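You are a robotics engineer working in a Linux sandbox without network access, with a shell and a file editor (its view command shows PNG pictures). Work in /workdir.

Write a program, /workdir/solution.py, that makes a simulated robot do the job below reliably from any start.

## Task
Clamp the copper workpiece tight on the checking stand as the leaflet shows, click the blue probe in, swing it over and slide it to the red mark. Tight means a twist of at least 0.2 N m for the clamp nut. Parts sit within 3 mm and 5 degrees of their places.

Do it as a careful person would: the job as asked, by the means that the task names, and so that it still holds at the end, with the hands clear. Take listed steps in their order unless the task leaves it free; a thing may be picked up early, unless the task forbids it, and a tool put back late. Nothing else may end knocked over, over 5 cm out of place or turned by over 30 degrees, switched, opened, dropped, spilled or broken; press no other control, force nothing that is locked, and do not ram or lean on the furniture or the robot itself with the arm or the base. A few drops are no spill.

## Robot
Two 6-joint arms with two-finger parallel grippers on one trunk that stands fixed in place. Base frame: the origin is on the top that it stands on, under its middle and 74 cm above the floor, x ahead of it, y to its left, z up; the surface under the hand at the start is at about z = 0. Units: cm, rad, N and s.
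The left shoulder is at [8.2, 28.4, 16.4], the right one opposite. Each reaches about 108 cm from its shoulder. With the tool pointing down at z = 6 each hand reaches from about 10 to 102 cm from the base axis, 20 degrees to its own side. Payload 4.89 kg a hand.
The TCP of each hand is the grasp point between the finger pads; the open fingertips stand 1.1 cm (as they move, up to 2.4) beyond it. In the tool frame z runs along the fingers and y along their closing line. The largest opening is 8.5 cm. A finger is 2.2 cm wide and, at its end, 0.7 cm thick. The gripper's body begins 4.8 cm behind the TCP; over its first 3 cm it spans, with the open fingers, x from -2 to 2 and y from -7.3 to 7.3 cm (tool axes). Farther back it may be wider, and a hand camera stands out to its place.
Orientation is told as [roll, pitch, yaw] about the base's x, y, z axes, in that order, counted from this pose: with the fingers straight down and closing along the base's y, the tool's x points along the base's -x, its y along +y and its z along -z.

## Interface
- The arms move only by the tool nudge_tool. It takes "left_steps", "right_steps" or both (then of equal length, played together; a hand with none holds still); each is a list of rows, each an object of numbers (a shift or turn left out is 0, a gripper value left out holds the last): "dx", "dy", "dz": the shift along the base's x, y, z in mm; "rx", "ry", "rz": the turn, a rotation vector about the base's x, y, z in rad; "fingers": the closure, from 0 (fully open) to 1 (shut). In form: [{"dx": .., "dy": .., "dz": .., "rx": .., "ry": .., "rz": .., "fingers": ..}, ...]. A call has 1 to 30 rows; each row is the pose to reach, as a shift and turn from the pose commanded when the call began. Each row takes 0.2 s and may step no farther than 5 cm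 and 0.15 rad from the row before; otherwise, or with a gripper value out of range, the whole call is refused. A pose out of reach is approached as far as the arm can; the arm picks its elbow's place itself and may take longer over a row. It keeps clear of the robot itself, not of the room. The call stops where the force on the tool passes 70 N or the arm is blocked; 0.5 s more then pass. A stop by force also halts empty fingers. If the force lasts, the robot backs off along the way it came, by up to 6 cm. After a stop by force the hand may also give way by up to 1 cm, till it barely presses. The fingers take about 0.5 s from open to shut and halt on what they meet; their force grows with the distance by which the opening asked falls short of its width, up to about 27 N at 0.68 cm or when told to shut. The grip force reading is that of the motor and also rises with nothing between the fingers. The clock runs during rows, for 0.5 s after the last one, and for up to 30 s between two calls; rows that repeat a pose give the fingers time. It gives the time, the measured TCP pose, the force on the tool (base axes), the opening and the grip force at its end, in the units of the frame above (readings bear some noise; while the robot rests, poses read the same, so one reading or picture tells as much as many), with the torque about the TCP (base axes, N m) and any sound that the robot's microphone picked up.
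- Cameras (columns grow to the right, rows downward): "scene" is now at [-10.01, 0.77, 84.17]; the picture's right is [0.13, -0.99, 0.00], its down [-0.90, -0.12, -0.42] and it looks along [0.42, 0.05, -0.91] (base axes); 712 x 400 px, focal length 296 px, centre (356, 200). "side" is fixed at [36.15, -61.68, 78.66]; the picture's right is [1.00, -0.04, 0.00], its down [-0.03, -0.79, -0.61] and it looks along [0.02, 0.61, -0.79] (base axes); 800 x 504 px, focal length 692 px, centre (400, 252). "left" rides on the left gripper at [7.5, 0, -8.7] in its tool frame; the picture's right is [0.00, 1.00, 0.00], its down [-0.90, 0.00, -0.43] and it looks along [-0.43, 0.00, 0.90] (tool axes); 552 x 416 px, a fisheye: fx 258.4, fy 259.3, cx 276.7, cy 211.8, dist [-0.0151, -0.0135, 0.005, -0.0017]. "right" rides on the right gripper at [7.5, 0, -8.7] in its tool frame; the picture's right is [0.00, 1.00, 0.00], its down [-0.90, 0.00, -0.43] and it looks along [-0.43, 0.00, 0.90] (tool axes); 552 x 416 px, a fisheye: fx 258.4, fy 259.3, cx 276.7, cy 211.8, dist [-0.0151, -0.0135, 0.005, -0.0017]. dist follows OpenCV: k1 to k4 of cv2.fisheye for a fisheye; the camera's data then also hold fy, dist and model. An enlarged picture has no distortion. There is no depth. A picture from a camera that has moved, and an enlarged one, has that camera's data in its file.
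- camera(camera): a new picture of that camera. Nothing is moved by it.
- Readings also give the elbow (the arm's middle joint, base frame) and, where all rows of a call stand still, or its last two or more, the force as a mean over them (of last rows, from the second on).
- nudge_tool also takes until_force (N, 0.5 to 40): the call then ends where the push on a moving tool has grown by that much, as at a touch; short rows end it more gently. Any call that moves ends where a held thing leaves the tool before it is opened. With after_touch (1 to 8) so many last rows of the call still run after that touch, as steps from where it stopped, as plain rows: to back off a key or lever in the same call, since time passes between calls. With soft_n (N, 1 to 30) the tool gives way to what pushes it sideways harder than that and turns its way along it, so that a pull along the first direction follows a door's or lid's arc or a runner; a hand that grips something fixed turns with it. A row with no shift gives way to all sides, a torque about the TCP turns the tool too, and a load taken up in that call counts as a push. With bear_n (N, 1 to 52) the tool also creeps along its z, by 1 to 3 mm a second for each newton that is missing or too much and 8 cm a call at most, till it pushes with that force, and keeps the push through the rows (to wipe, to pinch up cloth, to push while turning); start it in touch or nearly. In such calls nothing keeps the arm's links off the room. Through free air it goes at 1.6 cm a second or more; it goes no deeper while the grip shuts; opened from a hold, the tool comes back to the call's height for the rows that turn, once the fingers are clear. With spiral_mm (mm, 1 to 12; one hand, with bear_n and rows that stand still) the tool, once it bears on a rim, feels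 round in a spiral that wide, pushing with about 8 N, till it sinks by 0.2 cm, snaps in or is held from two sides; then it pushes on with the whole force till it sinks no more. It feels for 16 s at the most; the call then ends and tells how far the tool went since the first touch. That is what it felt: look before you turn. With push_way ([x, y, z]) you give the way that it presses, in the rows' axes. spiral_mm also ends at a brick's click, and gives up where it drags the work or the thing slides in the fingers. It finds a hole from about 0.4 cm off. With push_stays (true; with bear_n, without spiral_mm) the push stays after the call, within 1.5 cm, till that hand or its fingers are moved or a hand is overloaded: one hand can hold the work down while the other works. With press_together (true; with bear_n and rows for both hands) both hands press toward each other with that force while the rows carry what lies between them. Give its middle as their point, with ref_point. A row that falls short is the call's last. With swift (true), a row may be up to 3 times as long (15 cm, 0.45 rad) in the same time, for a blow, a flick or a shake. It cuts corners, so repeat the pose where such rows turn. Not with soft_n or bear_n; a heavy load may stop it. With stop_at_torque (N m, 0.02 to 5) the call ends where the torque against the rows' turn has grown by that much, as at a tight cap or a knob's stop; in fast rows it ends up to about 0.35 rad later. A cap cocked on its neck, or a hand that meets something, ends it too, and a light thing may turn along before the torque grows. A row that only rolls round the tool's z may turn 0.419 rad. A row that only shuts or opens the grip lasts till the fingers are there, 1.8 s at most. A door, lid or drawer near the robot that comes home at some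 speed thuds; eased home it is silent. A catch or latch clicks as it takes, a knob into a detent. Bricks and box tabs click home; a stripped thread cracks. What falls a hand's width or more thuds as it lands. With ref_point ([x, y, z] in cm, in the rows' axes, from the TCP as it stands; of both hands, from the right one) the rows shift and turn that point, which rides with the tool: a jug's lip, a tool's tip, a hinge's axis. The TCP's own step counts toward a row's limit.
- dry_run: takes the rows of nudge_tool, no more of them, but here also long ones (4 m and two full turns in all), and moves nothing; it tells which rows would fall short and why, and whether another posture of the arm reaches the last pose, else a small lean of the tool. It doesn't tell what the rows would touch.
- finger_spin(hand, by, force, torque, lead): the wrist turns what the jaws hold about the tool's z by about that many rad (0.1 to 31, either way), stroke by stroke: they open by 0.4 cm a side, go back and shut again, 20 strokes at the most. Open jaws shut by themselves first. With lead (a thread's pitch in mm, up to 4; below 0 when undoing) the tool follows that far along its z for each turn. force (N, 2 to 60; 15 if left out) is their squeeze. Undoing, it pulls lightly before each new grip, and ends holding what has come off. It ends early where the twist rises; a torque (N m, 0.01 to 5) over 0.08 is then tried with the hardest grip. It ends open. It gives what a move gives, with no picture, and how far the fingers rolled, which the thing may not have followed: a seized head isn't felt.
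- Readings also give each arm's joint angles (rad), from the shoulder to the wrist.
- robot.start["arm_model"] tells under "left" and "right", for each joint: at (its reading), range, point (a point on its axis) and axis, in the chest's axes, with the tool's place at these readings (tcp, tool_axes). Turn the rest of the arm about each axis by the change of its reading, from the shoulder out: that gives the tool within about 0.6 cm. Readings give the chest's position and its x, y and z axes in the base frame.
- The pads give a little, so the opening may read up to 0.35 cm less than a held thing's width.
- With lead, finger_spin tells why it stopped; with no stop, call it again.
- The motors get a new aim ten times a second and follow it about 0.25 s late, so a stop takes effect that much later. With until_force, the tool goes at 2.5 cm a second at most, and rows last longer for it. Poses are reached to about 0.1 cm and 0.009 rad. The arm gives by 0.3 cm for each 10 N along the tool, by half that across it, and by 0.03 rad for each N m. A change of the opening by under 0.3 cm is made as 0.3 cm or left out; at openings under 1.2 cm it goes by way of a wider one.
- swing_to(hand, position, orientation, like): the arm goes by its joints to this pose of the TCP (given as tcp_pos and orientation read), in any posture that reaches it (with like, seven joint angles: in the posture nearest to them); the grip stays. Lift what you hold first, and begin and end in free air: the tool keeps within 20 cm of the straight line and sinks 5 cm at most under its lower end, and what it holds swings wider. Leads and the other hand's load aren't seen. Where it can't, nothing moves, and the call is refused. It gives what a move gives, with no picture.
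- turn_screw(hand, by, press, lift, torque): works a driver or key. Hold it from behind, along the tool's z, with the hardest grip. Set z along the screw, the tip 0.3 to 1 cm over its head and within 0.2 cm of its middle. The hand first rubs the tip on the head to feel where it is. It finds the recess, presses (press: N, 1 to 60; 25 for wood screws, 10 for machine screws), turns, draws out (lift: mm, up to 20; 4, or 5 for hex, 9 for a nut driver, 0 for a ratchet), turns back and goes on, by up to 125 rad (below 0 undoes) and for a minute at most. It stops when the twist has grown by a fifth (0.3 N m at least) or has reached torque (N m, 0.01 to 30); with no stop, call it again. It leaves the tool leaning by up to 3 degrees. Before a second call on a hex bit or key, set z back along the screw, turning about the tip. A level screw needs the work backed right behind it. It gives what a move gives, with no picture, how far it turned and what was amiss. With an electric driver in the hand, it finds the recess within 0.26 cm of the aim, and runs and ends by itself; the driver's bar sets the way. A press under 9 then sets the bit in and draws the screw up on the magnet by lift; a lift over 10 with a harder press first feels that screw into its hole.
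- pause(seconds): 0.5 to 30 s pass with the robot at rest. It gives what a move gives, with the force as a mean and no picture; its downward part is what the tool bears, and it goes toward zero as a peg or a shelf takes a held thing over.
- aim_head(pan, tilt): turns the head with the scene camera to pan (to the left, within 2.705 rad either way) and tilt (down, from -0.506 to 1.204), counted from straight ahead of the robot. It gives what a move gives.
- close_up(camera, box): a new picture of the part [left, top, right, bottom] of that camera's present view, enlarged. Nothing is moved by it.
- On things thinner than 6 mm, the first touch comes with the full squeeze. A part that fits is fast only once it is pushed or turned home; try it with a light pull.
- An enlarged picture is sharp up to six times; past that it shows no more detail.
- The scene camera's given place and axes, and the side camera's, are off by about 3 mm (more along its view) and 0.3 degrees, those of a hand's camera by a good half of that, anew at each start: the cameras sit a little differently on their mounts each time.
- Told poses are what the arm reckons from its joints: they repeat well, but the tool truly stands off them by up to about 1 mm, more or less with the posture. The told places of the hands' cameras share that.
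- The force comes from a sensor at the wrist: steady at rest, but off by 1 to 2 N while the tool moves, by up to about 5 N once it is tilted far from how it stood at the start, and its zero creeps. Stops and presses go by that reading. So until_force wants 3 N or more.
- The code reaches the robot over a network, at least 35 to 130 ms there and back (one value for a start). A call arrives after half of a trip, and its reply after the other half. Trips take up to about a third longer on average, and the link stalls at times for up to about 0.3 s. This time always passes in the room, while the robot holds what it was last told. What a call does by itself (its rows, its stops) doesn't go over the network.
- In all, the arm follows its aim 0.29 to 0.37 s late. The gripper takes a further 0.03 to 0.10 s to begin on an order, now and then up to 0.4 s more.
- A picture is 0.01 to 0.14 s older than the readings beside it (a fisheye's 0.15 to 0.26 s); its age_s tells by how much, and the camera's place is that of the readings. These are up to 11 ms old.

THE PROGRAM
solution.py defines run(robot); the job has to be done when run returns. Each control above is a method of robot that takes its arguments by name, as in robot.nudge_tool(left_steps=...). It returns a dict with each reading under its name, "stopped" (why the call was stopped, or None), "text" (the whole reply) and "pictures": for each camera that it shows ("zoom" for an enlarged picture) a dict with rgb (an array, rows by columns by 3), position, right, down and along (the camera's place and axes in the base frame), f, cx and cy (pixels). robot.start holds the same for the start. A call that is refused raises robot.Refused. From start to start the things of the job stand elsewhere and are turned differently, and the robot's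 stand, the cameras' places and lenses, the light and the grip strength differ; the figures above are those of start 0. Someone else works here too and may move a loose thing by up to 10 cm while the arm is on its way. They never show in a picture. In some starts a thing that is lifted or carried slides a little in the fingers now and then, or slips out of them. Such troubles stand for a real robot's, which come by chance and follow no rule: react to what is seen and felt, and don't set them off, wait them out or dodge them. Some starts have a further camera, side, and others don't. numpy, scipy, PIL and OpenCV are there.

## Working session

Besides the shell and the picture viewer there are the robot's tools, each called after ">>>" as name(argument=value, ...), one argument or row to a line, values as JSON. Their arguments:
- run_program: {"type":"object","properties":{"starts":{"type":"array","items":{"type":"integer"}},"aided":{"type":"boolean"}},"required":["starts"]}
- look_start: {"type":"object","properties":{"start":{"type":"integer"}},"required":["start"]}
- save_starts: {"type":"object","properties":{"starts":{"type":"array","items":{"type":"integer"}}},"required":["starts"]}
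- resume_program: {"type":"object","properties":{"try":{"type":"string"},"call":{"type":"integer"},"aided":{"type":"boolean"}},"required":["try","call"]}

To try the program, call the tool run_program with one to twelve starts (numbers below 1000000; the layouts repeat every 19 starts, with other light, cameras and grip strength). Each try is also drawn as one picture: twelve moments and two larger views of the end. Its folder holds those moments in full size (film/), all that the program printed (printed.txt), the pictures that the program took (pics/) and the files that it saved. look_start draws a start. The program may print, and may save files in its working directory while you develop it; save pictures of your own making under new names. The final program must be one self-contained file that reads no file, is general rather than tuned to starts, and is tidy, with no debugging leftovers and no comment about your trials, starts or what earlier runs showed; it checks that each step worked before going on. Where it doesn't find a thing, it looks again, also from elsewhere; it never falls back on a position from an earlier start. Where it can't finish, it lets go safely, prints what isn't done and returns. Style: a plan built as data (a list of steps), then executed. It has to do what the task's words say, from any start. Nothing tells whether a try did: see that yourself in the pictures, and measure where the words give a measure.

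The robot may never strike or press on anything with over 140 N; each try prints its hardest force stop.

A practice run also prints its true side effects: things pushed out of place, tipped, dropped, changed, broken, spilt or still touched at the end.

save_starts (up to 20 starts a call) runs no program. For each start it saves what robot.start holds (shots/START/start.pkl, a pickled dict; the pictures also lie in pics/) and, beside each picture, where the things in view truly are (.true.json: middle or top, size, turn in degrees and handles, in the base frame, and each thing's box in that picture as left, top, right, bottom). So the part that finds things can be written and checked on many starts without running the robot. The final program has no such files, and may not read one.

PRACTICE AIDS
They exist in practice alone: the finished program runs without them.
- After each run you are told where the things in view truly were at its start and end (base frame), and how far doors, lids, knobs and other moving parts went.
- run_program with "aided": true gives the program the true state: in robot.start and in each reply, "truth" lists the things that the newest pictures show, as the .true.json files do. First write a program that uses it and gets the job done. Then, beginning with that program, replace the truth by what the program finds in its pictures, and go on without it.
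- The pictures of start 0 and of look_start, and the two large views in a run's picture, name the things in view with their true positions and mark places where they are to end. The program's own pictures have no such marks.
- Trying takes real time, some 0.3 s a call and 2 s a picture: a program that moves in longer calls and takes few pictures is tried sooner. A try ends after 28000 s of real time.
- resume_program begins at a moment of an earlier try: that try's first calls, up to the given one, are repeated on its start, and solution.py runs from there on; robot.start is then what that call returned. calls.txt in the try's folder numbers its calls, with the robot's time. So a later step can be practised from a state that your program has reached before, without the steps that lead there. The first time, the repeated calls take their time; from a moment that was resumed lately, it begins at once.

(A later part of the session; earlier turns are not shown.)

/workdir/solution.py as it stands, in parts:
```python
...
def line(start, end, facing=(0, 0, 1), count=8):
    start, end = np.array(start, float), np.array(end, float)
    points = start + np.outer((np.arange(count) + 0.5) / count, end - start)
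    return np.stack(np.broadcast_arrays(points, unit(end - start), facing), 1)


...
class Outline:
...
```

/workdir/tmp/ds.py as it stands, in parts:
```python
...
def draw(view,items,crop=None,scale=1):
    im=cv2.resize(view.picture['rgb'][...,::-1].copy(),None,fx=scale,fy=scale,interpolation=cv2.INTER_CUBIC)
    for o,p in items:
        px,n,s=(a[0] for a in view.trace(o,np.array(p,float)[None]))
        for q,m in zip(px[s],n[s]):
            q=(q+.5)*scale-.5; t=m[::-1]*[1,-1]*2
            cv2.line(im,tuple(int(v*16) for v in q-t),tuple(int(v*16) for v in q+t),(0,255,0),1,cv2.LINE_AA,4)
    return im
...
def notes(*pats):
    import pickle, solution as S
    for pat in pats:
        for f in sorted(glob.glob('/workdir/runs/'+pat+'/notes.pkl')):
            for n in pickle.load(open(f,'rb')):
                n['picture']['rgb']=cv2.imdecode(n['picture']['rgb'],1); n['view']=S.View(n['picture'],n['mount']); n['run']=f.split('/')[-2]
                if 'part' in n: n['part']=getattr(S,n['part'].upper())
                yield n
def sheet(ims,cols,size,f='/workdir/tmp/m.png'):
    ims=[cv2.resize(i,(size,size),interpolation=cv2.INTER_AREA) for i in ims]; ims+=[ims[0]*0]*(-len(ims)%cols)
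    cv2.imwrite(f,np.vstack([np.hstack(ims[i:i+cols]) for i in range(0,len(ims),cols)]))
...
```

```bash
cd /workdir; grep -n "" runs/045_start202/log.txt | awk '/Done: put in the second/{f=1} f' | grep -v "survey" | head -32 | cut -c1-170; echo; grep -n "" runs/045_start209/log.txt | awk '/Done: put in the second/{f=1} f' | grep -v "survey" | head -12 | cut -c1-170; echo;  grep -n "" runs/045_start200/log.txt | awk '/Done: tighten/{f=1} f' | grep -v "survey" | head -30 | cut -c1-190
```

```text
25:[135 223] Done: put in the second pin.
26:[143 237] approach right [25.47 -3.05  2.5   1.65  0.  ] room 0.27 cost 2.16 try 0
27:[145 238] examine workpiece 1.11 [25.52 -3.02  0.8  -1.5   0.  ] [ 0.05  0.02  0.   -0.01  0.  ] [([25.5, -3.1, 0.8], -86.0, 0)]
28:[151 254] gripped [25.52 -2.97  3.38  1.65  0.  ] [0.   0.05 0.88 0.01 0.  ] 5.8 [ 0.7  0.8 -0.2] [0.1, 0.1]
29:[153 256] Setback while trying to lay the workpiece on the pins: the fingers did not get round the workpiece.
31:[177 289] approach right [30.77 -3.02 22.    0.    0.  ] room 14.89 cost 0.05 try 0
32:[179 290] look round [25.52 -3.02  0.  ] [(0.86, [25.5, -3.0, 0.8, -1.5, 0.0])]
33:[186 310] approach left [25.48 -3.    2.5  -1.5   0.  ] room 0.25 cost 8.15 try 0
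34:[188 311] examine workpiece 0.78 [25.48 -3.07  0.8  -1.49  0.  ] [-0.   -0.07  0.    0.01  0.  ] [([25.5, -3.1, 0.8], -86.0, 0)]
35:[194 327] gripped [25.47 -3.02  3.3  -1.49 -0.  ] [-0.01  0.05  0.8  -0.   -0.  ] 5.84 [ 0.3 -0.5  1. ] [0.5, 0.0]
36:[196 330] Setback while trying to lay the workpiece on the pins: the fingers did not get round the workpiece.
38:[220 362] approach right [30.73 -3.07 22.    0.    0.  ] room 14.91 cost 0.05 try 0
39:[222 363] look round [25.48 -3.07  0.  ] [(0.85, [25.5, -3.0, 0.8, -1.5, 0.0])]
40:[229 381] approach left [25.49 -3.    2.5  -1.5   0.  ] room 0.25 cost 14.16 try 0
41:[231 382] examine workpiece 0.79 [25.47 -3.05  0.8  -1.49  0.  ] [-0.02 -0.05  0.    0.01  0.  ] [([25.5, -3.1, 0.8], -86.0, 0)]
42:[237 398] gripped [25.42 -3.14  3.28 -1.49 -0.  ] [-0.05 -0.09  0.78  0.   -0.  ] 5.84 [ 0.3 -0.3  1.3] [0.3, 0.1]
43:[239 401] Setback while trying to lay the workpiece on the pins: the fingers did not get round the workpiece.
45:[263 434] approach right [30.72 -3.05 22.    0.    0.  ] room 14.92 cost 0.05 try 0
46:[265 435] look round [25.47 -3.05  0.  ] [(0.86, [25.5, -3.0, 0.8, -1.5, 0.0])]
47:[272 453] approach left [25.5  -2.98  2.5  -1.5   0.  ] room 0.23 cost 20.2 try 0
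48:[274 454] examine workpiece 0.78 [25.48 -3.04  0.8  -1.49  0.  ] [-0.03 -0.07  0.    0.01  0.  ] [([25.5, -3.1, 0.8], -86.0, 0)]
49:[280 470] gripped [25.46 -3.03  3.32 -1.49  0.  ] [-0.02  0.01  0.82  0.    0.  ] 5.84 [-0.4 -0.1  1.3] [0.1, 0.2]
50:[282 473] Setback while trying to lay the workpiece on the pins: the fingers did not get round the workpiece.
52:[306 504] approach right [30.73 -3.04 22.    0.    0.  ] room 14.91 cost 0.05 try 0
53:[308 505] look round [25.48 -3.04  0.  ] [(0.84, [25.5, -3.0, 0.8, -1.5, 0.0])]
54:[312 516] approach right [25.48 -3.    2.5   1.64  0.  ] room 0.25 cost 26.2 try 0
55:[314 517] examine workpiece 1.11 [25.53 -3.    0.8  -1.5   0.  ] [0.05 0.   0.   0.   0.  ] [([25.5, -3.1, 0.8], -86.0, 0)]
56:[320 532] gripped [25.45 -3.07  3.39  1.65 -0.01] [-0.08 -0.07  0.89  0.   -0.01] 5.8 [ 0.2  0.2 -0.1] [0.0, 0.0]
57:[322 534] Setback while trying to lay the workpiece on the pins: the fingers did not get round the workpiece.
59:[346 566] approach left [30.78 -3.   22.    0.    0.  ] room 14.88 cost 0.07 try 0
60:[348 567] look round [25.53 -3.    0.  ] [(0.87, [25.4, -3.1, 0.8, -1.5, 0.0])]
61:[356 586] approach right [25.43 -3.07  2.5   1.65  0.  ] room 0.31 cost 32.06 try 0

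25:[140 233] Done: put in the second pin.
26:[144 237] approach right [22.68 -8.95  2.5   1.36  0.  ] room 0.82 cost 0.51 try 0
27:[146 238] examine workpiece 1.05 [22.72 -9.01  0.8   4.49  0.  ] [ 0.04 -0.06  0.   -0.01  0.  ] [([22.8, -8.9, 0.8], -103.0, 0)]
28:[154 256] gripped [22.67 -8.99  2.5   1.35 -0.  ] [-0.05  0.02  0.   -0.   -0.  ] 0.0 [-0.1  0.   0.4] [0.0, 29.1]
29:[156 259] Setback while trying to lay the workpiece on the pins: the fingers did not get round the workpiece.
31:[180 292] approach right [27.97 -9.01 22.    0.    0.  ] room 11.78 cost 0.04 try 0
32:[182 293] look round [22.72 -9.01  0.  ] [(0.93, [22.5, -0.4, 0.8, 4.5, 0.0])]
33:[189 313] approach left [22.45 -0.38  2.5  -1.8   0.  ] room 0.82 cost 0.64 try 0
34:[191 314] examine workpiece 0.8 [22.5  -0.32  0.8   4.49  0.  ] [0.05 0.07 0.   0.   0.  ] [([22.5, -0.3, 0.8], -103.0, 0)]
35:[199 334] gripped [22.51 -0.31  2.55 -1.8   0.  ] [ 0.01  0.01  0.05 -0.    0.  ] 4.35 [-1.3  0.2  4.6] [35.4, 0.1]
36:[202 337] hold workpiece [ 0.01 -0.   -1.75  0.    0.  ] sunk 0.74 [ 0.09 -0.03 -0.04  0.    0.  ] askew 0.72 [ 0.09 -0.03 -0.04  0.    0.  ] False
37:[205 342] approach left [32.93 -5.39  4.59 -1.57 -0.  ] room 0.86 cost 0.51 try 0

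71:[274 638] Done: tighten the nut.
72:[281 652] approach right [ 27.01 -23.    11.89   0.     0.  ] room 5.26 cost 0.01 try 0
73:[283 653] examine probe 1.01 [ 27.1  -22.95   6.6    0.     0.  ] [0.09 0.05 0.   0.   0.  ] [([27.0, -23.0, 6.6], -90.0, 0)]
74:[291 668] gripped [ 27.11 -23.01  11.93   0.    -0.  ] [ 0.01 -0.06  0.04  0.   -0.  ] 2.28 [-1.   0.1  1.5] [0.1, 30.8]
75:[294 671] hold probe [-0.01  0.   -5.33  0.    0.  ] sunk 0.66 [-0.02  0.09  0.02  0.   -0.  ] askew 0.65 [-0.02  0.09  0.03  0.   -0.  ] False
76:[297 678] approach right [ 39.6  -16.49  15.11  -0.01   0.  ] room 3.99 cost 0.01 try 0
77:[299 679] hold probe [-0.03  0.   -5.31  0.   -0.  ] sunk 0.65 [-0.03  0.1   0.04  0.   -0.  ] askew 0.64 [-0.07  0.09  0.12  0.   -0.  ] False
78:[301 683] swing arm 0.9 [ 0.09 -0.08  0.    1.4   0.  ] 79.96
79:[301 683] slide 0.66 [0.02 0.01 0.   0.   0.  ]
80:[308 696] touch [ 0.04 -0.01  2.38 -0.01  0.  ] [ 0.6 -0.1  1.1] True
81:[310 711] STOP nudge_tool stopped in row 8 (right hand): it sank and bears again, or is held from two sides; the commanded pose is now the measured one
82:[310 711] HEARD nudge_tool ['heard: snap']
83:[310 711] spiral [ 0.01 -0.65  2.66  0.01  0.  ] [-3.3 -1.5  2.3] stopped in row 8 (right hand): it sank and bears again, or is held from two sides; the commanded pose is now the measured
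84:[312 720] spiral [-0.89 -0.24  2.65  0.   -0.01] [ 2.  -2.6  8.7] None
85:[313 723] press [-0.95 -0.21  2.65  0.01 -0.01] [ 2.4 -2.   6.4] False
86:[314 724] Setback while trying to put the probe in its socket: the probe does not go in.
87:[319 728] STOP nudge_tool stopped in row 7 (right hand): the held thing left the tool; the commanded pose is now the measured one
88:[319 728] HEARD nudge_tool ['heard: pop']
89:[319 728] Setback while trying to put the probe in its socket: the right hand was stopped on its way: stopped in row 7 (right hand): the held thing left the tool; the commanded pose is no
91:[341 751] approach right [ 36.78 -20.63  22.     0.     0.  ] room 10.42 cost 0.01 try 0
92:[343 752] look round [ 31.53 -20.63   0.  ] []
93:[351 760] look round [ 31.53 -20.63   0.  ] []
94:[355 765] approach right [ 36.78 -36.63  22.     0.     0.  ] room 11.15 cost 0.01 try 0
95:[357 766] look round [ 31.53 -36.63   0.  ] []
96:[361 770] approach right [ 20.78 -20.63  22.     0.     0.  ] room 16.77 cost 0.02 try 0
97:[363 771] look round [ 15.53 -20.63   0.  ] []
98:[367 776] approach right [36.78 -4.63 22.    0.    0.  ] room 11.96 cost 0.04 try 0
99:[369 777] look round [31.53 -4.63  0.  ] []
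100:[373 781] approach right [ 52.78 -20.63  22.     0.     0.  ] room 5.56 cost 0.0 try 0
101:[375 782] look round [ 47.53 -20.63   0.  ] []
```

```bash
cd /workdir; grep -n "" runs/045_start203/log.txt | awk '/Done: put the washer/{f=1} f' | grep -v "no approach" | head -36 | cut -c1-230; grep -n "" runs/045_start203/log.txt | grep -B12 "Done: screw" | cut -c1-200
```

```text
53:[227 387] Done: put the washer on the stud.
54:[235 393] approach left [24.84 32.94  2.85  0.2   0.2 ] room 0.74 cost 9.88 try 5
55:[237 394] examine nut 0.91 [24.47 33.01  0.75  0.    0.  ] [-0.12  0.12  0.    0.    0.  ] [([24.4, 32.9, 0.8], 78.0, 0)]
56:[243 407] gripped [24.86 33.03  3.61  0.2   0.21] [ 0.14 -0.03  0.76 -0.    0.01] 3.81 [-0.3  0.   1.4] [0.2, 0.0]
57:[245 410] Setback while trying to screw the nut on: the fingers did not get round the nut.
58:[262 423] survey probe [(0.89, [17.0, -18.0, 6.6, 0.0, 0.0])] nut [(0.97, [29.8, 36.7, 0.8, 0.0, 0.0]), (0.33, [29.4, 34.9, 0.8, 0.0, 0.0])]
59:[268 437] approach left [29.72 33.01 22.    0.    0.  ] room 16.51 cost 0.0 try 0
60:[270 438] look round [24.47 33.01  0.  ] [(0.97, [29.8, 36.7, 0.8, 0.0, 0.0]), (0.33, [29.4, 34.9, 0.8, 0.0, 0.0])]
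61:[279 446] approach left [30.05 36.74  2.85  0.    0.2 ] room 0.74 cost 9.79 try 5
62:[281 447] examine nut 0.96 [29.68 36.89  0.75  0.    0.  ] [-0.11  0.15  0.    0.    0.  ] [([29.6, 36.8, 0.8], 78.0, 0)]
63:[289 462] gripped [29.92 36.96  2.91 -0.01  0.2 ] [-0.02  0.07  0.06 -0.01  0.  ] 2.59 [-0.1  0.2  0.9] [23.1, 0.0]
64:[292 465] hold nut [ 0.2  -0.   -2.16  0.   -0.2 ] sunk 0.76 [-0.    0.08 -0.07  0.    0.  ] askew 0.75 [-0.05  0.08 -0.03  0.    0.03] False
65:[295 470] approach left [26.25 16.01  3.28  0.02  0.2 ] room 1.15 cost 0.15 try 0
66:[297 471] hold nut [ 0.19  0.   -2.23  0.   -0.2 ] sunk 0.73 [-0.03  0.06  0.01  0.    0.  ] askew 0.74 [-0.07  0.06  0.04  0.    0.03] False
67:[303 481] touch [ 0.04 -0.01 -0.07 -0.    0.  ] [-0.4 -0.3  0.2] True
68:[304 483] press [ 0.04 -0.01 -0.07 -0.    0.  ] [-0.8  0.   0.3] False
69:[304 483] set down [26.03 15.99  0.68  0.02  0.  ] [-0.4 -0.1  0.4]
70:[313 492] examine nut 0.96 [26.   16.06  0.75  0.    0.  ] [-0.03  0.06  0.   -0.02  0.  ] [([26.0, 16.0, 0.8], 79.0, 0)]
71:[321 507] gripped [26.01 16.06  2.65 -0.   -0.01] [ 0.01  0.   -0.03 -0.   -0.01] 2.59 [-0.2  0.   1.1] [22.6, 0.1]
72:[324 510] hold nut [-0.02 -0.   -1.9   0.    0.01] sunk 0.59 [0.01 0.05 0.06 0.   0.  ] askew 0.68 [-0.06  0.04  0.15  0.    0.06] False
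73:[327 517] approach left [23.01  1.19  6.87 -1.   -0.01] room 1.51 cost 0.1 try 0
74:[329 518] hold nut [-0.01  0.   -1.84  0.    0.01] sunk 0.29 [-0.02  0.07 -1.27  0.    0.  ] askew 0.61 [-0.1   0.13 -0.02  0.    0.05] True
76:[333 530] approach left [ 36.   -16.     2.92  -3.38  -0.06] room 0.34 cost 2.48 try 0
77:[335 531] hold nut [-0.11  0.   -1.86  0.    0.06] sunk 0.73 [-0.07  0.04  0.02  0.   -0.  ] askew 0.71 [-0.07  0.04  0.02  0.   -0.02] False
78:[341 540] touch [-0.07 -0.04  0.09  0.    0.  ] [-0.1 -0.1  1.1] True
79:[342 543] press [-0.06 -0.04  0.09  0.    0.  ] [-0.2  0.2  1.1] False
80:[342 543] set down [ 35.94 -16.04   0.84  -3.37   0.  ] [0.1 0.2 1.1]
81:[352 565] approach right [ 35.94 -16.04   2.68   3.     0.  ] room 0.22 cost 3.13 try 0
82:[354 566] examine nut 0.81 [ 35.9  -16.03   0.75   0.     0.  ] [-0.04  0.01  0.    3.37  0.  ] [([35.9, -16.0, 0.8], -114.0, 0)]
83:[362 581] gripped [ 35.89 -16.01   2.68   3.     0.  ] [-0.01  0.02  0.    0.    0.  ] 2.59 [-0.1  0.8  0.2] [0.0, 22.8]
84:[363 583] STOP nudge_tool stopped in row 6 (right hand): the held thing left the tool; the commanded pose is now the measured one
85:[365 584] Setback while trying to screw the nut on: the nut has slipped in the fingers.
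86:[383 603] survey probe [(0.89, [17.0, -18.0, 6.6, 0.0, 0.0])] nut [(0.52, [33.3, -9.3, 1.3, -1.6, 1.6]), (0.34, [12.3, 31.5, 1.3, 1.9, 1.6]), (0.34, [32.2, -36.3, 1.3, 4.1, 1.6]), (0.31, [12.7, -30.5, 1.3, 4.7, 1.6])]
87:[389 629] approach right [ 41.11 -16.03  22.     0.     0.  ] room 10.42 cost 0.01 try 0
88:[391 630] look round [ 35.86 -16.03   0.  ] [(0.8, [36.1, -10.9, 0.8, 0.0, 3.1]), (0.52, [33.3, -9.3, 1.3, -1.6, 1.6]), (0.34, [12.3, 31.5, 1.3, 1.9, 1.6]), (0.34, [32.2, -36.3, 1.3, 4.1, 1.6]), (0.31, [12.7, -30.5, 1.3, 4.7, 1
89:[395 640] approach right [ 36.82 -12.01   2.54  -1.     0.8 ] room 0.44 cost 2.89 try 0
437:[1484 2284] hold nut [ 0.03  0.   -1.92  0.    0.  ] sunk 0.7 [ 0.02  0.01 -0.    0.    0.01] askew 0.74 [-0.03  0.01  0.05  0.    0.03] False
438:[1488 2294] approach right [23.01  1.08  6.95  1.   -0.01] room 1.56 cost 0.1 try 0
439:[1490 2296] hold nut [ 0.05  0.   -1.92  0.    0.01] sunk 0.76 [-0.06 -0.03 -0.04  0.    0.  ] askew 0.77 [-0.14 -0.03  0.05  0.    0.03] False
440:[1496 2305] touch [ 0.02 -0.01 -0.    0.   -0.01] [-0.6 -0.3  1.3] True
441:[1497 2307] press [ 0.02 -0.01 -0.    0.   -0.01] [-0.7 -1.   3.5] False
442:[1499 2349] spin text ['fingers rolled: 12.008', 'strokes: 5']
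443:[1499 2349] spin 0.0 [-0.05 -0.13 -0.26 -2.57  0.03] [-0.3 -0.9 -0.7]
444:[1500 2398] spin text ['fingers rolled: 12.008', 'strokes: 5']
445:[1500 2398] spin 0.0 [-0.05 -0.1  -0.48 -2.    0.02] [-0.1 -0.7 -0.5]
446:[1501 2444] spin text ['fingers rolled: 9.425', 'strokes: 5', 'stopped: it turns too hard, or the strokes slip, at about 0.25 N m']
447:[1501 2444] spin 0.25 [-0.05 -0.08 -0.77 -2.31  0.02] [-0.3 -1.  -0.5]
448:[1504 2447] seated nut 0.83 [0.03 0.02 0.11 0.   0.  ]
449:[1504 2447] Done: screw the nut on.
```

```bash
cd /workdir; sed -n 75p runs/045_start203/log.txt; grep -n "" runs/045_start203/log.txt | sed -n 89,430p | grep -v "no approach\|touch\|press\|survey\|look round\|approach" | cut -c1-170 | head -60; cat > tmp/t1.py <<'E'
import sys,time; sys.path[:0]=['.','tmp']
from ds import *
from solution import *
ims=[]
for n in notes('045_start202'):
    if n['kind']=='examine' and n['call'] in (145,188):
        st=n['stand']
        o=Outline(*(line((x,-8,z),(x,8,z),count=30) for x,z in ((-11.7,2),(-11.7,0))))
        ims.append(draw(n['view'],[(o,st)]))
sheet(ims,2,700)
E
OMP_NUM_THREADS=1 python3 tmp/t1.py
```

```text
[329 518] no approach left [ 28.   -16.     2.92  -5.58  -0.06] tries 0 room -0.86
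90:[397 641] examine nut 0.83 [ 36.08 -10.91   0.75   0.     3.14] [-0.03 -0.01  0.    0.    0.  ] [([36.1, -11.0, 0.8], 107.0, 180)]
91:[405 656] gripped [ 36.76 -12.04   2.47  -1.01   0.8 ] [-0.03 -0.02 -0.07 -0.01 -0.  ] 2.59 [-1.   0.4 -0.2] [0.0, 23.0]
92:[408 659] hold nut [ 0.31  0.   -2.15  0.    2.34] sunk 0.61 [ 0.32  0.08 -0.3   0.    0.  ] askew 0.49 [ 0.13  0.08 -0.12  0.    0.08] False
103:[416 676] hold nut [ 0.63  0.   -2.45  0.    2.34] sunk 0.52 [-0.   -0.06  0.03  0.    0.  ] askew 0.5 [-0.14 -0.04  0.18  0.    0.03] False
106:[424 688] set down [ 35.94 -18.08   1.35   1.83   1.57] [-1.3 -0.1 -0.5]
112:[438 713] examine nut 0.76 [ 36.12 -18.5    1.3    1.8    1.57] [ 0.18 -0.43  0.   -0.02  0.  ] [([36.1, -18.5, 1.3], -165.0, 90)]
118:[452 740] examine nut 0.42 [ 35.95 -18.05   0.75   0.     3.14] [-0.17  0.45 -0.55 -1.8   1.57] [([36.1, -18.5, 1.3], -165.0, 90)]
127:[487 801] examine nut 0.34 [ 32.7  -39.53   1.3    0.25   1.57] [-0.48 -3.01  0.   -3.81  0.  ] [([36.1, -18.5, 1.3], -165.0, 90)]
129:[493 810] examine nut 0.67 [ 36.14 -18.46   1.3    1.82   1.57] [ 0.11 -0.46  0.    3.14  0.  ] [([36.1, -18.5, 1.3], -165.0, 90)]
135:[506 835] examine nut 0.43 [ 36.19 -18.33   0.75   0.     3.14] [ 0.05  0.13 -0.55 -1.82  1.57] [([36.1, -18.5, 1.3], -165.0, 90)]
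140:[536 892] examine nut 0.35 [ 32.62 -37.54   1.3    3.24   1.57] [ 0.46 -1.85  0.   -0.82  0.  ] [([36.1, -18.5, 1.3], -165.0, 90)]
154:[577 958] examine nut 0.36 [33.09 15.52  2.35  0.    3.14] [-1.22 -0.06  0.    0.    0.  ] [([36.1, -18.5, 1.3], -165.0, 90)]
159:[605 1003] examine nut 0.38 [33.09 15.53  2.35  0.    3.14] [-1.36 -0.    0.    0.    0.  ] [([36.1, -18.5, 1.3], -165.0, 90)]
175:[663 1087] examine nut 0.25 [41.88 30.51  0.75  0.    3.14] [-0.65 -0.23 -0.55 -4.78  1.57] [([36.1, -18.5, 1.3], -165.0, 90)]
176:[663 1087] Setback while trying to screw the nut on: no hand gets at the nut.
178:[671 1100] examine nut 0.0 None None [([36.1, -18.5, 1.3], -165.0, 90)]
280:[975 1531] examine nut 0.31 [ 32.64 -37.72   1.3    3.37   1.57] [ 1.98 -1.86  0.    4.95  0.  ] [([36.1, -18.5, 1.3], -165.0, 90)]
316:[1094 1697] examine nut 0.0 None None [([36.1, -18.5, 1.3], -165.0, 90)]
318:[1099 1701] examine nut 0.0 None None [([36.1, -18.5, 1.3], -165.0, 90)]
319:[1099 1701] Setback while trying to screw the nut on: no hand gets at the nut.
321:[1109 1719] examine nut 0.01 [46.7  32.39  0.75  0.    3.14] [-2.12  1.01 -0.55 -1.68  1.57] [([36.1, -18.5, 1.3], -165.0, 90)]
349:[1210 1866] examine nut 0.08 [53.26 33.03  0.75  0.    3.14] [ 2.78  1.49 -0.55 -1.67  1.57] [([36.1, -18.5, 1.3], -165.0, 90)]
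351:[1215 1871] examine nut 0.06 [48.18 32.54  0.75  0.    3.14] [ 1.74  1.41 -0.55 -1.67  1.57] [([36.1, -18.5, 1.3], -165.0, 90)]
353:[1220 1876] examine nut 0.04 [46.14 32.33  0.75  0.    3.14] [ 2.59  1.49 -0.55 -1.67  1.57] [([36.1, -18.5, 1.3], -165.0, 90)]
388:[1324 2026] Setback while trying to screw the nut on: the nut is nowhere to be seen.
391:[1349 2068] examine nut 0.29 [ 32.4  -37.32   1.3    2.97   1.57] [ 0.3  -1.62  0.   -1.1   0.  ] [([36.1, -18.5, 1.3], -165.0, 90)]
399:[1379 2117] examine nut 0.54 [ 36.   -18.03   1.3    4.96   1.57] [-0.06  0.33  0.55  4.96 -1.57] [([36.1, -18.5, 1.3], -165.0, 90)]
400:[1386 2125] examine nut 0.66 [ 36.15 -18.45   1.3    1.82   1.57] [ 0.15 -0.42  0.   -3.14  0.  ] [([36.1, -18.5, 1.3], -165.0, 90)]
406:[1399 2151] examine nut 0.72 [ 36.09 -18.54   1.3    1.79   1.57] [-0.06 -0.1   0.   -0.03  0.  ] [([36.1, -18.5, 1.3], -165.0, 90)]
407:[1407 2165] gripped [ 36.9  -18.61   2.46   3.16  -0.  ] [-0.09 -0.08 -0.07 -0.   -0.  ] 1.52 [ 0.5 -1.   0.2] [0.0, 23.2]
422:[1425 2192] set down [ 25.98 -20.01   1.87   0.42   1.57] [ 0.1 -1.4  0.6]
423:[1435 2202] examine nut 0.69 [ 25.44 -19.8    1.3   -1.17   1.57] [-0.53  0.21  0.   -1.59  0.  ] [([25.4, -19.8, 1.3], 24.0, 90)]
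425:[1440 2210] examine nut 0.91 [ 25.39 -19.73   1.3   -1.16   1.57] [-0.05  0.06  0.    0.    0.  ] [([25.4, -19.8, 1.3], 24.0, 90)]
426:[1448 2224] gripped [ 26.17 -21.43   2.55  -1.17   0.8 ] [ 0.03  0.02  0.01 -0.    0.  ] 2.59 [-0.4 -0.5  0.5] [0.1, 22.5]
427:[1451 2228] hold nut [-0.4  -0.   -2.21  0.    0.77] sunk 0.88 [ 0.1   0.11 -0.05  0.    0.  ] askew 0.87 [0.05 0.12 0.02 0.   0.01] False
430:[1458 2245] hold nut [-0.3   0.   -2.26  0.    0.77] sunk 0.71 [-0.01  0.    0.12  0.    0.  ] askew 0.69 [-0.03  0.    0.15  0.    0.  ] False
```

View /workdir/tmp/m.png

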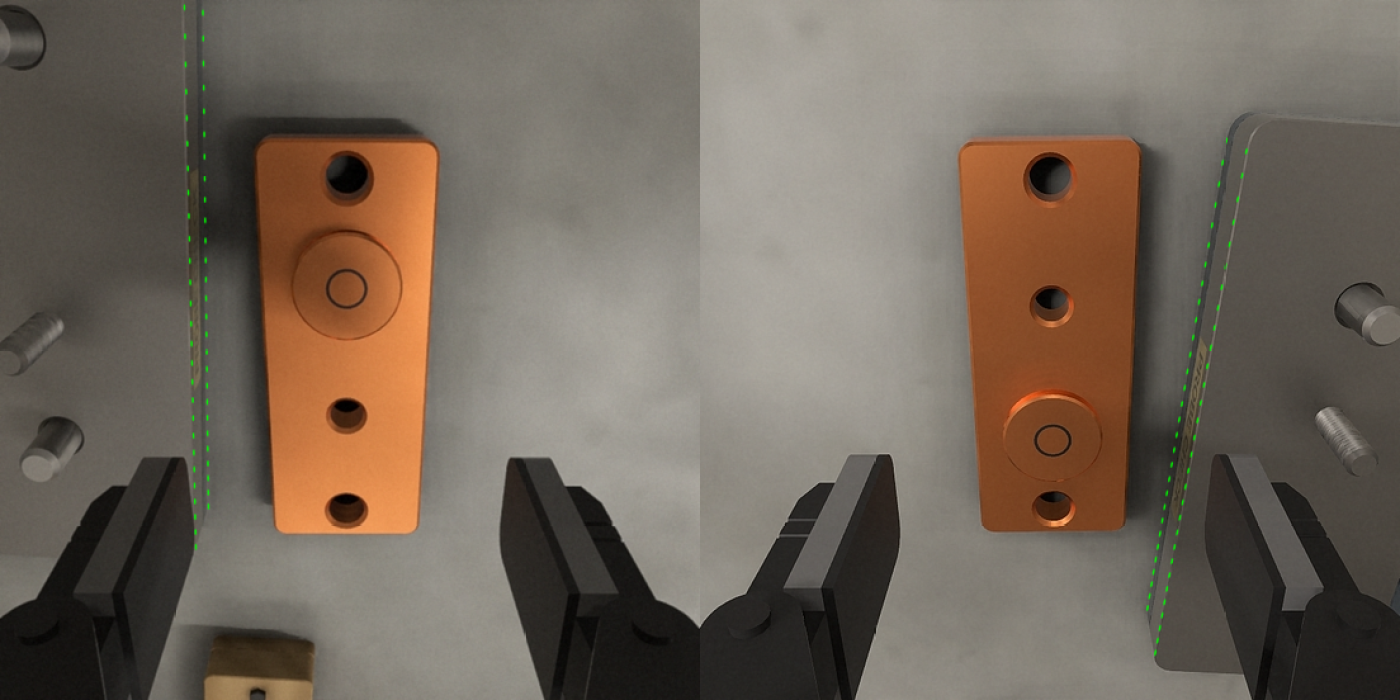

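```bash
cd /workdir; wc -l src/*.py; cat src/10_geometry.py src/20_vision.py src/25_room.py
```

```text
   89 src/10_geometry.py
  227 src/20_vision.py
   72 src/25_room.py
  163 src/30_things.py
  155 src/40_search.py
  152 src/45_bench.py
  256 src/50_hand.py
  325 src/60_worker.py
  327 src/70_job.py
   45 src/90_plan.py
   45 src/95_dev.py
 1856 total
import re
from dataclasses import dataclass
from functools import cached_property
from itertools import chain

import cv2
import numpy as np
from scipy.optimize import least_squares
from scipy.spatial.transform import Rotation

UP = np.array([0.0, 0.0, 1.0])
QUARTER = np.pi / 2


# ---------------------------------------------------------------- geometry
# A pose is [x, y, z, yaw, pitch]: cm in the base frame, a turn about the
# vertical, then a lean about the turned y axis (a hand's closing line).

def pose_of(position, yaw=0.0, pitch=0.0):
    return np.array([*position, yaw, pitch], float)


def axes_of(pose):
    """The rotation matrix of a pose, or of each in an array of poses."""
    pose = np.asarray(pose, float)
    cy, sy = np.cos(pose[..., 3]), np.sin(pose[..., 3])
    cp, sp = np.cos(pose[..., 4]), np.sin(pose[..., 4])
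    cells = [cy * cp, -sy, cy * sp, sy * cp, cy, sy * sp, -sp, 0 * sp, cp]
    return np.stack(cells, -1).reshape(pose.shape[:-1] + (3, 3))


def point_on(pose, local):
    """Points given in a pose's own axes, in the base frame."""
    return pose[:3] + np.asarray(local, float) @ axes_of(pose).T


def shifted(pose, shift):
    """The pose, or each in an array of poses, shifted along the base's axes."""
    return np.concatenate([pose[..., :3] + shift, pose[..., 3:]], -1)


def moved(pose, local):
    """The pose shifted along its own axes."""
    return shifted(pose, axes_of(pose) @ local)


def backed(pose, distance):
    return moved(pose, (0, 0, distance))


def at_height(pose, z):
    return pose_of((*pose[:2], z), *pose[3:])


def subdivided(path, step, turn):
    """Poses along a path, at most that far apart, resting once at each corner."""
    poses = []
    for start, end in zip(path, path[1:]):
        change = end - start
        count = max(np.linalg.norm(change[:3]) / step, np.hypot(*change[3:]) / turn)
        poses += list(np.linspace(start, end, int(count) + 2))
    return np.array(poses[1:])


def unit(vectors):
    return vectors / (np.linalg.norm(vectors, axis=-1, keepdims=True) + 1e-9)


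def wrapped(angle, period=2 * np.pi):
    return (angle + period / 2) % period - period / 2


def grid(pose, **offsets):
    """All poses made by adding these offsets (x, y, z, yaw, pitch) to one."""
    ranges = [offsets.get(k, [0.0]) for k in ("x", "y", "z", "yaw", "pitch")]
    return pose + np.stack(np.meshgrid(*ranges, indexing="ij"), -1).reshape(-1, 5)


def with_yaws(places, yaws, pitch=0.0):
    poses = np.zeros((len(places), len(yaws), 5))
    poses[..., :3], poses[..., 3], poses[..., 4] = places[:, None], yaws, pitch
    return poses.reshape(-1, 5)


def around(reach, step):
    count = int(round(reach / step))
    return np.arange(-count, count + 1) * step


# ------------------------------------------------------------------ vision
# A thing is found by laying its outline over the edges in a picture. An
# outline is an array of samples, each a point, the edge's direction there
# and a normal that has to face the camera for the edge to show.

def ring(radius, z, centre=(0, 0), facing=(0, 1), count=16):
    """A level circle; facing is its normal as (outward, upward)."""
    angle = (np.arange(count) + 0.5) * 2 * np.pi / count
    out = np.stack([np.cos(angle), np.sin(angle), 0 * angle], 1)
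    return np.stack([radius * out + [*centre, z], np.cross(UP, out),
                     facing[0] * out + facing[1] * UP], 1)


def line(start, end, facing=(0, 0, 1), count=8):
    start, end = np.array(start, float), np.array(end, float)
    points = start + np.outer((np.arange(count) + 0.5) / count, end - start)
    return np.stack(np.broadcast_arrays(points, unit(end - start), facing), 1)


def flanks(radius, low, high, count=8):
    """The two silhouette lines of a cylinder."""
    return np.vstack([line((0, y, low), (0, y, high), (1, 0, 0), count)
                      for y in (-radius, radius)])


def shading(radius, low, high, count=10):
    """Lines of light and shade along a cylinder, which show when it is seen from the side."""
    return np.vstack([line((radius * np.cos(a), radius * np.sin(a), low),
                           (radius * np.cos(a), radius * np.sin(a), high), (1, 0, -1), count)
                      for a in (-0.64, -0.2, 0.2, 0.64)])


def rectangle(x0, x1, y0, y1, z, corner=0.5, count=8):
    """A level rectangle without its rounded corners."""
    return np.vstack(
        [line((x, y0 + corner, z), (x, y1 - corner, z), count=count) for x in (x0, x1)]
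        + [line((x0 + corner, y, z), (x1 - corner, y, z), count=count) for y in (y0, y1)])


class Outline:
    def __init__(self, *edges, turned=False, glance=0.0):
        """A turned body looks alike from all round: its x axis faces the eye.

        A face that is seen at a flatter angle than glance shows no edges.
        """
        self.samples = np.vstack(edges)
        self.turned, self.glance = turned, glance

    def above(self, z):
        """The outline of a thing that is hidden up to that level."""
        return Outline(self.samples[self.samples[:, 0, 2] > z], turned=self.turned, glance=self.glance)

    def mirrored(self, z):
        """The outline's mirror image about that level."""
        return Outline(self.samples * [1, 1, -1] + np.outer((2 * z, 0, 0), UP), turned=self.turned)

    def placed(self, poses, eye):
        """Points, directions and visibility for each of the poses."""
        axes = axes_of(poses)
        if self.turned:
            side = unit(np.cross(axes[..., 2], eye - poses[:, :3]))
            axes = np.stack([np.cross(side, axes[..., 2]), side, axes[..., 2]], -1)
        moved = self.samples.reshape(-1, 3) @ axes.transpose(0, 2, 1)
        points = moved[:, 0::3] + poses[:, None, :3]
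        facing = np.einsum("nmk,nmk->nm", moved[:, 2::3], eye - points)
        return points, moved[:, 1::3], facing > self.glance * np.linalg.norm(eye - poses[:, None, :3], axis=2)


class View:
    """An undistorted picture with its camera and its edges."""

    def __init__(self, picture, mount=np.zeros(6)):
        self.picture = picture
        self.rgb = np.asarray(picture["rgb"], np.float32)
        self.focal = picture["f"]
        self.centre = np.array([picture["cx"], picture["cy"]])
        self.fields = {}
        self.correct(mount)

    def correct(self, mount):
        """Allow for the shift and turn of the camera on its mount."""
        self.mount = mount  #DEV
        told = np.array([self.picture[k] for k in ("right", "down", "along")])
        self.eye = self.picture["position"] + mount[:3] @ told
        self.axes = Rotation.from_rotvec(mount[3:]).as_matrix() @ told

    def project(self, points):
        local = (points - self.eye) @ self.axes.T
        return self.centre + self.focal * local[..., :2] / np.maximum(local[..., 2:], 0.1)

    def on_level(self, pixels, z):
        """Where the rays through these pixels meet the level z."""
        rays = self.axes[2] + (pixels - self.centre) / self.focal @ self.axes[:2]
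        return self.eye + rays * (z - self.eye[2]) / rays[..., 2:]

    def pixels_per_cm(self, point):
        return self.focal / ((point - self.eye) @ self.axes[2])

    def sample(self, image, pixels):
        """The image's values at these pixels, zero outside it."""
        flat = pixels.reshape(-1, 2).astype(np.float32)
        maps = np.pad(flat, ((0, 256 - len(flat) % 256), (0, 0))).reshape(-1, 256, 2)
        values = cv2.remap(image, maps, None, cv2.INTER_LINEAR).reshape((-1,) + image.shape[2:])
        return values[:len(flat)].reshape(pixels.shape[:-1] + image.shape[2:])

    @cached_property
    def colours(self):
        """A mask for each kind of colour, judged against the grey of the table."""
        rgb = cv2.blur(self.rgb, (3, 3)) + 1
        light = rgb.mean(2)
        tint = rgb / light[..., None]
        tint /= np.median(tint[np.ptp(tint, axis=2) < 0.3], axis=0)
        warm = tint[..., 0] - tint[..., 2]
        green = tint[..., 1] - (tint[..., 0] + tint[..., 2]) / 2
        light = light / np.median(light)
        lit, glare = light > 0.25, (rgb[..., 0] > 240) & (warm > 0.1)
        masks = {
            "copper": glare | lit & (warm > 0.65) & (green < -0.03) & (green > -0.35),
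            "wood": lit & (warm > 0.3) & (warm < 0.85) & (green > -0.02),
            "red": (warm > 0.6) & (green < -0.45),
            "yellow": lit & (warm > 0.7) & (green > 0.1),
            "blue": warm < -0.85,
            "slate": lit & (warm < -0.1) & (warm > -0.42),
            "black": light < 0.52,
            "steel": (light > 0.35) & (abs(warm) < 0.25),
        }
        return {name: mask.astype(np.float32) for name, mask in masks.items()}

    def uncovered(self, solids):
        """A mask of the picture without the silhouettes of these solids."""
        mask = np.ones(self.rgb.shape[:2], np.float32)
        for solid in solids:
            corners = solid.corners()
            if ((corners - self.eye) @ self.axes[2]).max() > 3:
                pixels = np.clip(self.project(corners), -20000, 20000).astype(np.int32)
                cv2.fillConvexPoly(mask, cv2.convexHull(pixels), 0)
        return mask

    def edges(self, blur):
        """Per pixel, the edge's doubled direction; weak edges count fully."""
        blur = round(max(blur, 0.8), 1)
        if blur not in self.fields:
            mix = np.array([[1, 1, 1], [0.7, 0, -0.7], [-0.4, 0.8, -0.4]], np.float32)
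            smooth = cv2.GaussianBlur(self.rgb @ mix.T / 3, (0, 0), blur)
            gy, gx = np.gradient(smooth, axis=(0, 1))
            energy = (gx * gx + gy * gy).sum(2)
            noise = 3 * np.median(energy) + (0.3 / blur) ** 2
            level = cv2.GaussianBlur(energy, (0, 0), 1.5 * blur) + 0.25 * energy + noise
            field = np.dstack([(gx * gx - gy * gy).sum(2), 2 * (gx * gy).sum(2)])
            self.fields[blur] = (field / level[..., None]).astype(np.float32)
        return self.fields[blur]

    @cached_property
    def streaks(self):
        """Per pixel, by how much a narrow streak near it outshines its sides."""
        scale = self.pixels_per_cm(self.on_level(np.array(self.rgb.shape[1::-1]) / 2, 1))
        wide, near = (cv2.getStructuringElement(cv2.MORPH_ELLIPSE, (int(size * scale) | 1,) * 2)
                      for size in (1.3, 0.5))
        light = cv2.blur(self.rgb.mean(2), (3, 3)) + 5
        return cv2.dilate(light / cv2.morphologyEx(light, cv2.MORPH_OPEN, wide) - 1, near)

    def gleam(self, poses):
        """How brightly a steel rod at each pose shines along its length, from 0 to 1."""
        points = poses[:, None, :3] + around(1.0, 0.5)[:, None] * axes_of(poses)[:, None, :, 2]
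        return np.clip(self.sample(self.streaks, self.project(points)).min(1), 0, 1)

    def trace(self, outline, poses):
        """Pixels, normals in the picture and visibility of an outline."""
        points, directions, shown = outline.placed(poses, self.eye)
        pixels = self.project(points)
        along = unit(self.project(points + 0.01 * directions) - pixels)
        return pixels, along[..., ::-1] * [1, -1], shown

    def agreement(self, pixels, normals, blur):
        field = self.sample(self.edges(blur), pixels)
        nx, ny = normals[..., 0], normals[..., 1]
        return field[..., 0] * (nx * nx - ny * ny) + field[..., 1] * 2 * nx * ny

    def score(self, outline, poses, grain):
        """How well each pose fits, about 0 to 1, for edges blurred by grain cm."""
        poses = np.atleast_2d(poses)
        blur = grain * self.pixels_per_cm(poses[:, :3].mean(0))
        scores = []
        for first in range(0, len(poses), 2000):
            pixels, normals, shown = self.trace(outline, poses[first:first + 2000])
            total = (self.agreement(pixels, normals, blur) * shown).sum(1)
            scores.append(total / np.maximum(shown.sum(1), 1))
        return np.concatenate(scores)

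    def snap(self, outline, pose, grain):
        """For each sample of the outline, the nearest edge across it."""
        blur = max(grain * self.pixels_per_cm(pose[:3]), 0.8)
        pixels, normals, shown = (a[0] for a in self.trace(outline, pose[None]))
        steps = np.linspace(-3, 3, 49)
        across = pixels[:, None] + normals[:, None] * steps[:, None] * blur
        profile = self.agreement(across, normals[:, None], blur)
        peak = (profile * np.exp(-steps ** 2 / 10)).argmax(1)
        near = np.maximum(profile, 0) ** 2 * (abs(steps - steps[peak, None]) < 1.1)
        offset = near @ steps / (near.sum(1) + 1e-6) * blur
        weight = np.clip(profile[np.arange(len(peak)), peak], 0, 1) * shown / blur
        return pixels + normals * offset[:, None], normals * weight[:, None]


def fit(sightings, start, spread, grains):
    """Adjust values till the outlines lie on their edges.

    sightings(values) lists (view, outline, pose); spread is how far each
    value may plausibly be off, zero for one that is known.
    """
    start, spread = np.array(start, float), np.array(spread, float)

    def misfit(free, targets):
        rests = [free]
        for (view, outline, pose), (edge, pull) in zip(sightings(start + free * spread), targets):
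            pixels = view.project(outline.placed(pose[None], view.eye)[0][0])
            gap = 2 * ((pixels - edge) * pull).sum(1)
            rests.append(np.sign(gap) * np.sqrt(np.log1p(gap ** 2)))
        return np.concatenate(rests)

    free = np.zeros(len(start))
    for grain in grains:
        targets = [view.snap(outline, pose, grain)
                   for view, outline, pose in sightings(start + free * spread)]
        free = least_squares(misfit, free, args=(targets,), method="lm", max_nfev=200).x
    return start + free * spread


# --------------------------------------------------------------- clearance
# Obstacles are solids; a hand is a set of balls, each [x, y, z, radius].

OPEN = 8.52


@dataclass(eq=False)
class Solid:
    """A box in its pose's axes, widened all round by a radius."""
    pose: np.ndarray
    half: tuple
    radius: float = 0.0

    def distance(self, points):
        past = abs((points - self.pose[:3]) @ axes_of(self.pose)) - self.half
        flat = (np.linalg.norm(np.maximum(past[..., :2], 0), axis=-1)
                + np.minimum(past[..., :2].max(-1), 0) - self.radius)
        upright = past[..., 2]
        return (np.hypot(np.maximum(flat, 0), np.maximum(upright, 0))
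                + np.minimum(np.maximum(flat, upright), 0))

    def top(self):
        return self.corners()[:, 2].max()

    def is_under(self, points):
        """Whether each point is over this (level) solid."""
        return self.distance(points * [1, 1, 0] + self.pose[2] * UP) < 0

    def corners(self):
        angle = (np.arange(24) + 0.5) * np.pi / 6
        out = np.stack([np.cos(angle), np.sin(angle), np.arange(24) - 11.5], 1)
        return point_on(self.pose, np.sign(out) * self.half + self.radius * out * [1, 1, 0])


def block(frame, xs, ys, zs, radius=0.0):
    spans = np.array([xs, ys, zs], float)
    return Solid(moved(frame, spans.mean(1)), np.ptp(spans, axis=1) / 2, radius)


def post(frame, centre, radius, low, high):
    return block(frame, centre[:1] * 2, centre[1:] * 2, (low, high), radius)


def gaps(balls, solids):
    """For each set of balls, its least distance from each of the solids."""
    return np.stack([(solid.distance(balls[..., :3]) - balls[..., 3]).min(-1)
                     for solid in solids], -1)


def sight_lines(eyes, point):
    """For each of the eyes, points (as balls) along its way to a point."""
    centres = point + np.arange(1.5, 16, 0.7)[:, None] * unit(eyes - point)[:, None]
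    return np.pad(centres, ((0, 0), (0, 0), (0, 1)))


def finger_reach(width):
    """How far the fingertips stand beyond the TCP at this opening."""
    return np.interp(width, (0, 1.24, 2.56, 4.24, 5.9, OPEN), (2.41, 2.44, 2.38, 2.23, 1.91, 1.1))


def gripper_balls(width):
    """The gripper and its camera in the hand's axes, z toward the wrist."""
    tip, inner = -finger_reach(width), width / 2
    finger = [(x, inner + 0.38, tip + z, 0.42) for x in (-0.72, 0, 0.72) for z in (0.42, 1.2, 2)]
    finger += [(x, inner + 0.7, tip + 3, 0.7) for x in (-0.5, 0.5)]
    finger += [(x, inner + 0.7, tip + 4.7, 0.9) for x in (-1.1, 1.1)]
    finger += [(0, inner + 1.7, tip + 4.8, 1.4), (0, inner / 2 + 3, 5.2, 1.7),
               (0, 5.1, 7.5, 1.8), (0, 1.6, 5.4, 2.0), (0, 2, 8, 2.6)]
    body = [(0, 0, 11, 4.3), (0, 0, 15, 4.2), (0, 0, 19, 4.5), (-4.5, 0, 13, 2), (-7.6, 0, 9.8, 2.8)]
    return np.vstack([finger, np.multiply(finger, [1, -1, 1, 1]), body])
```

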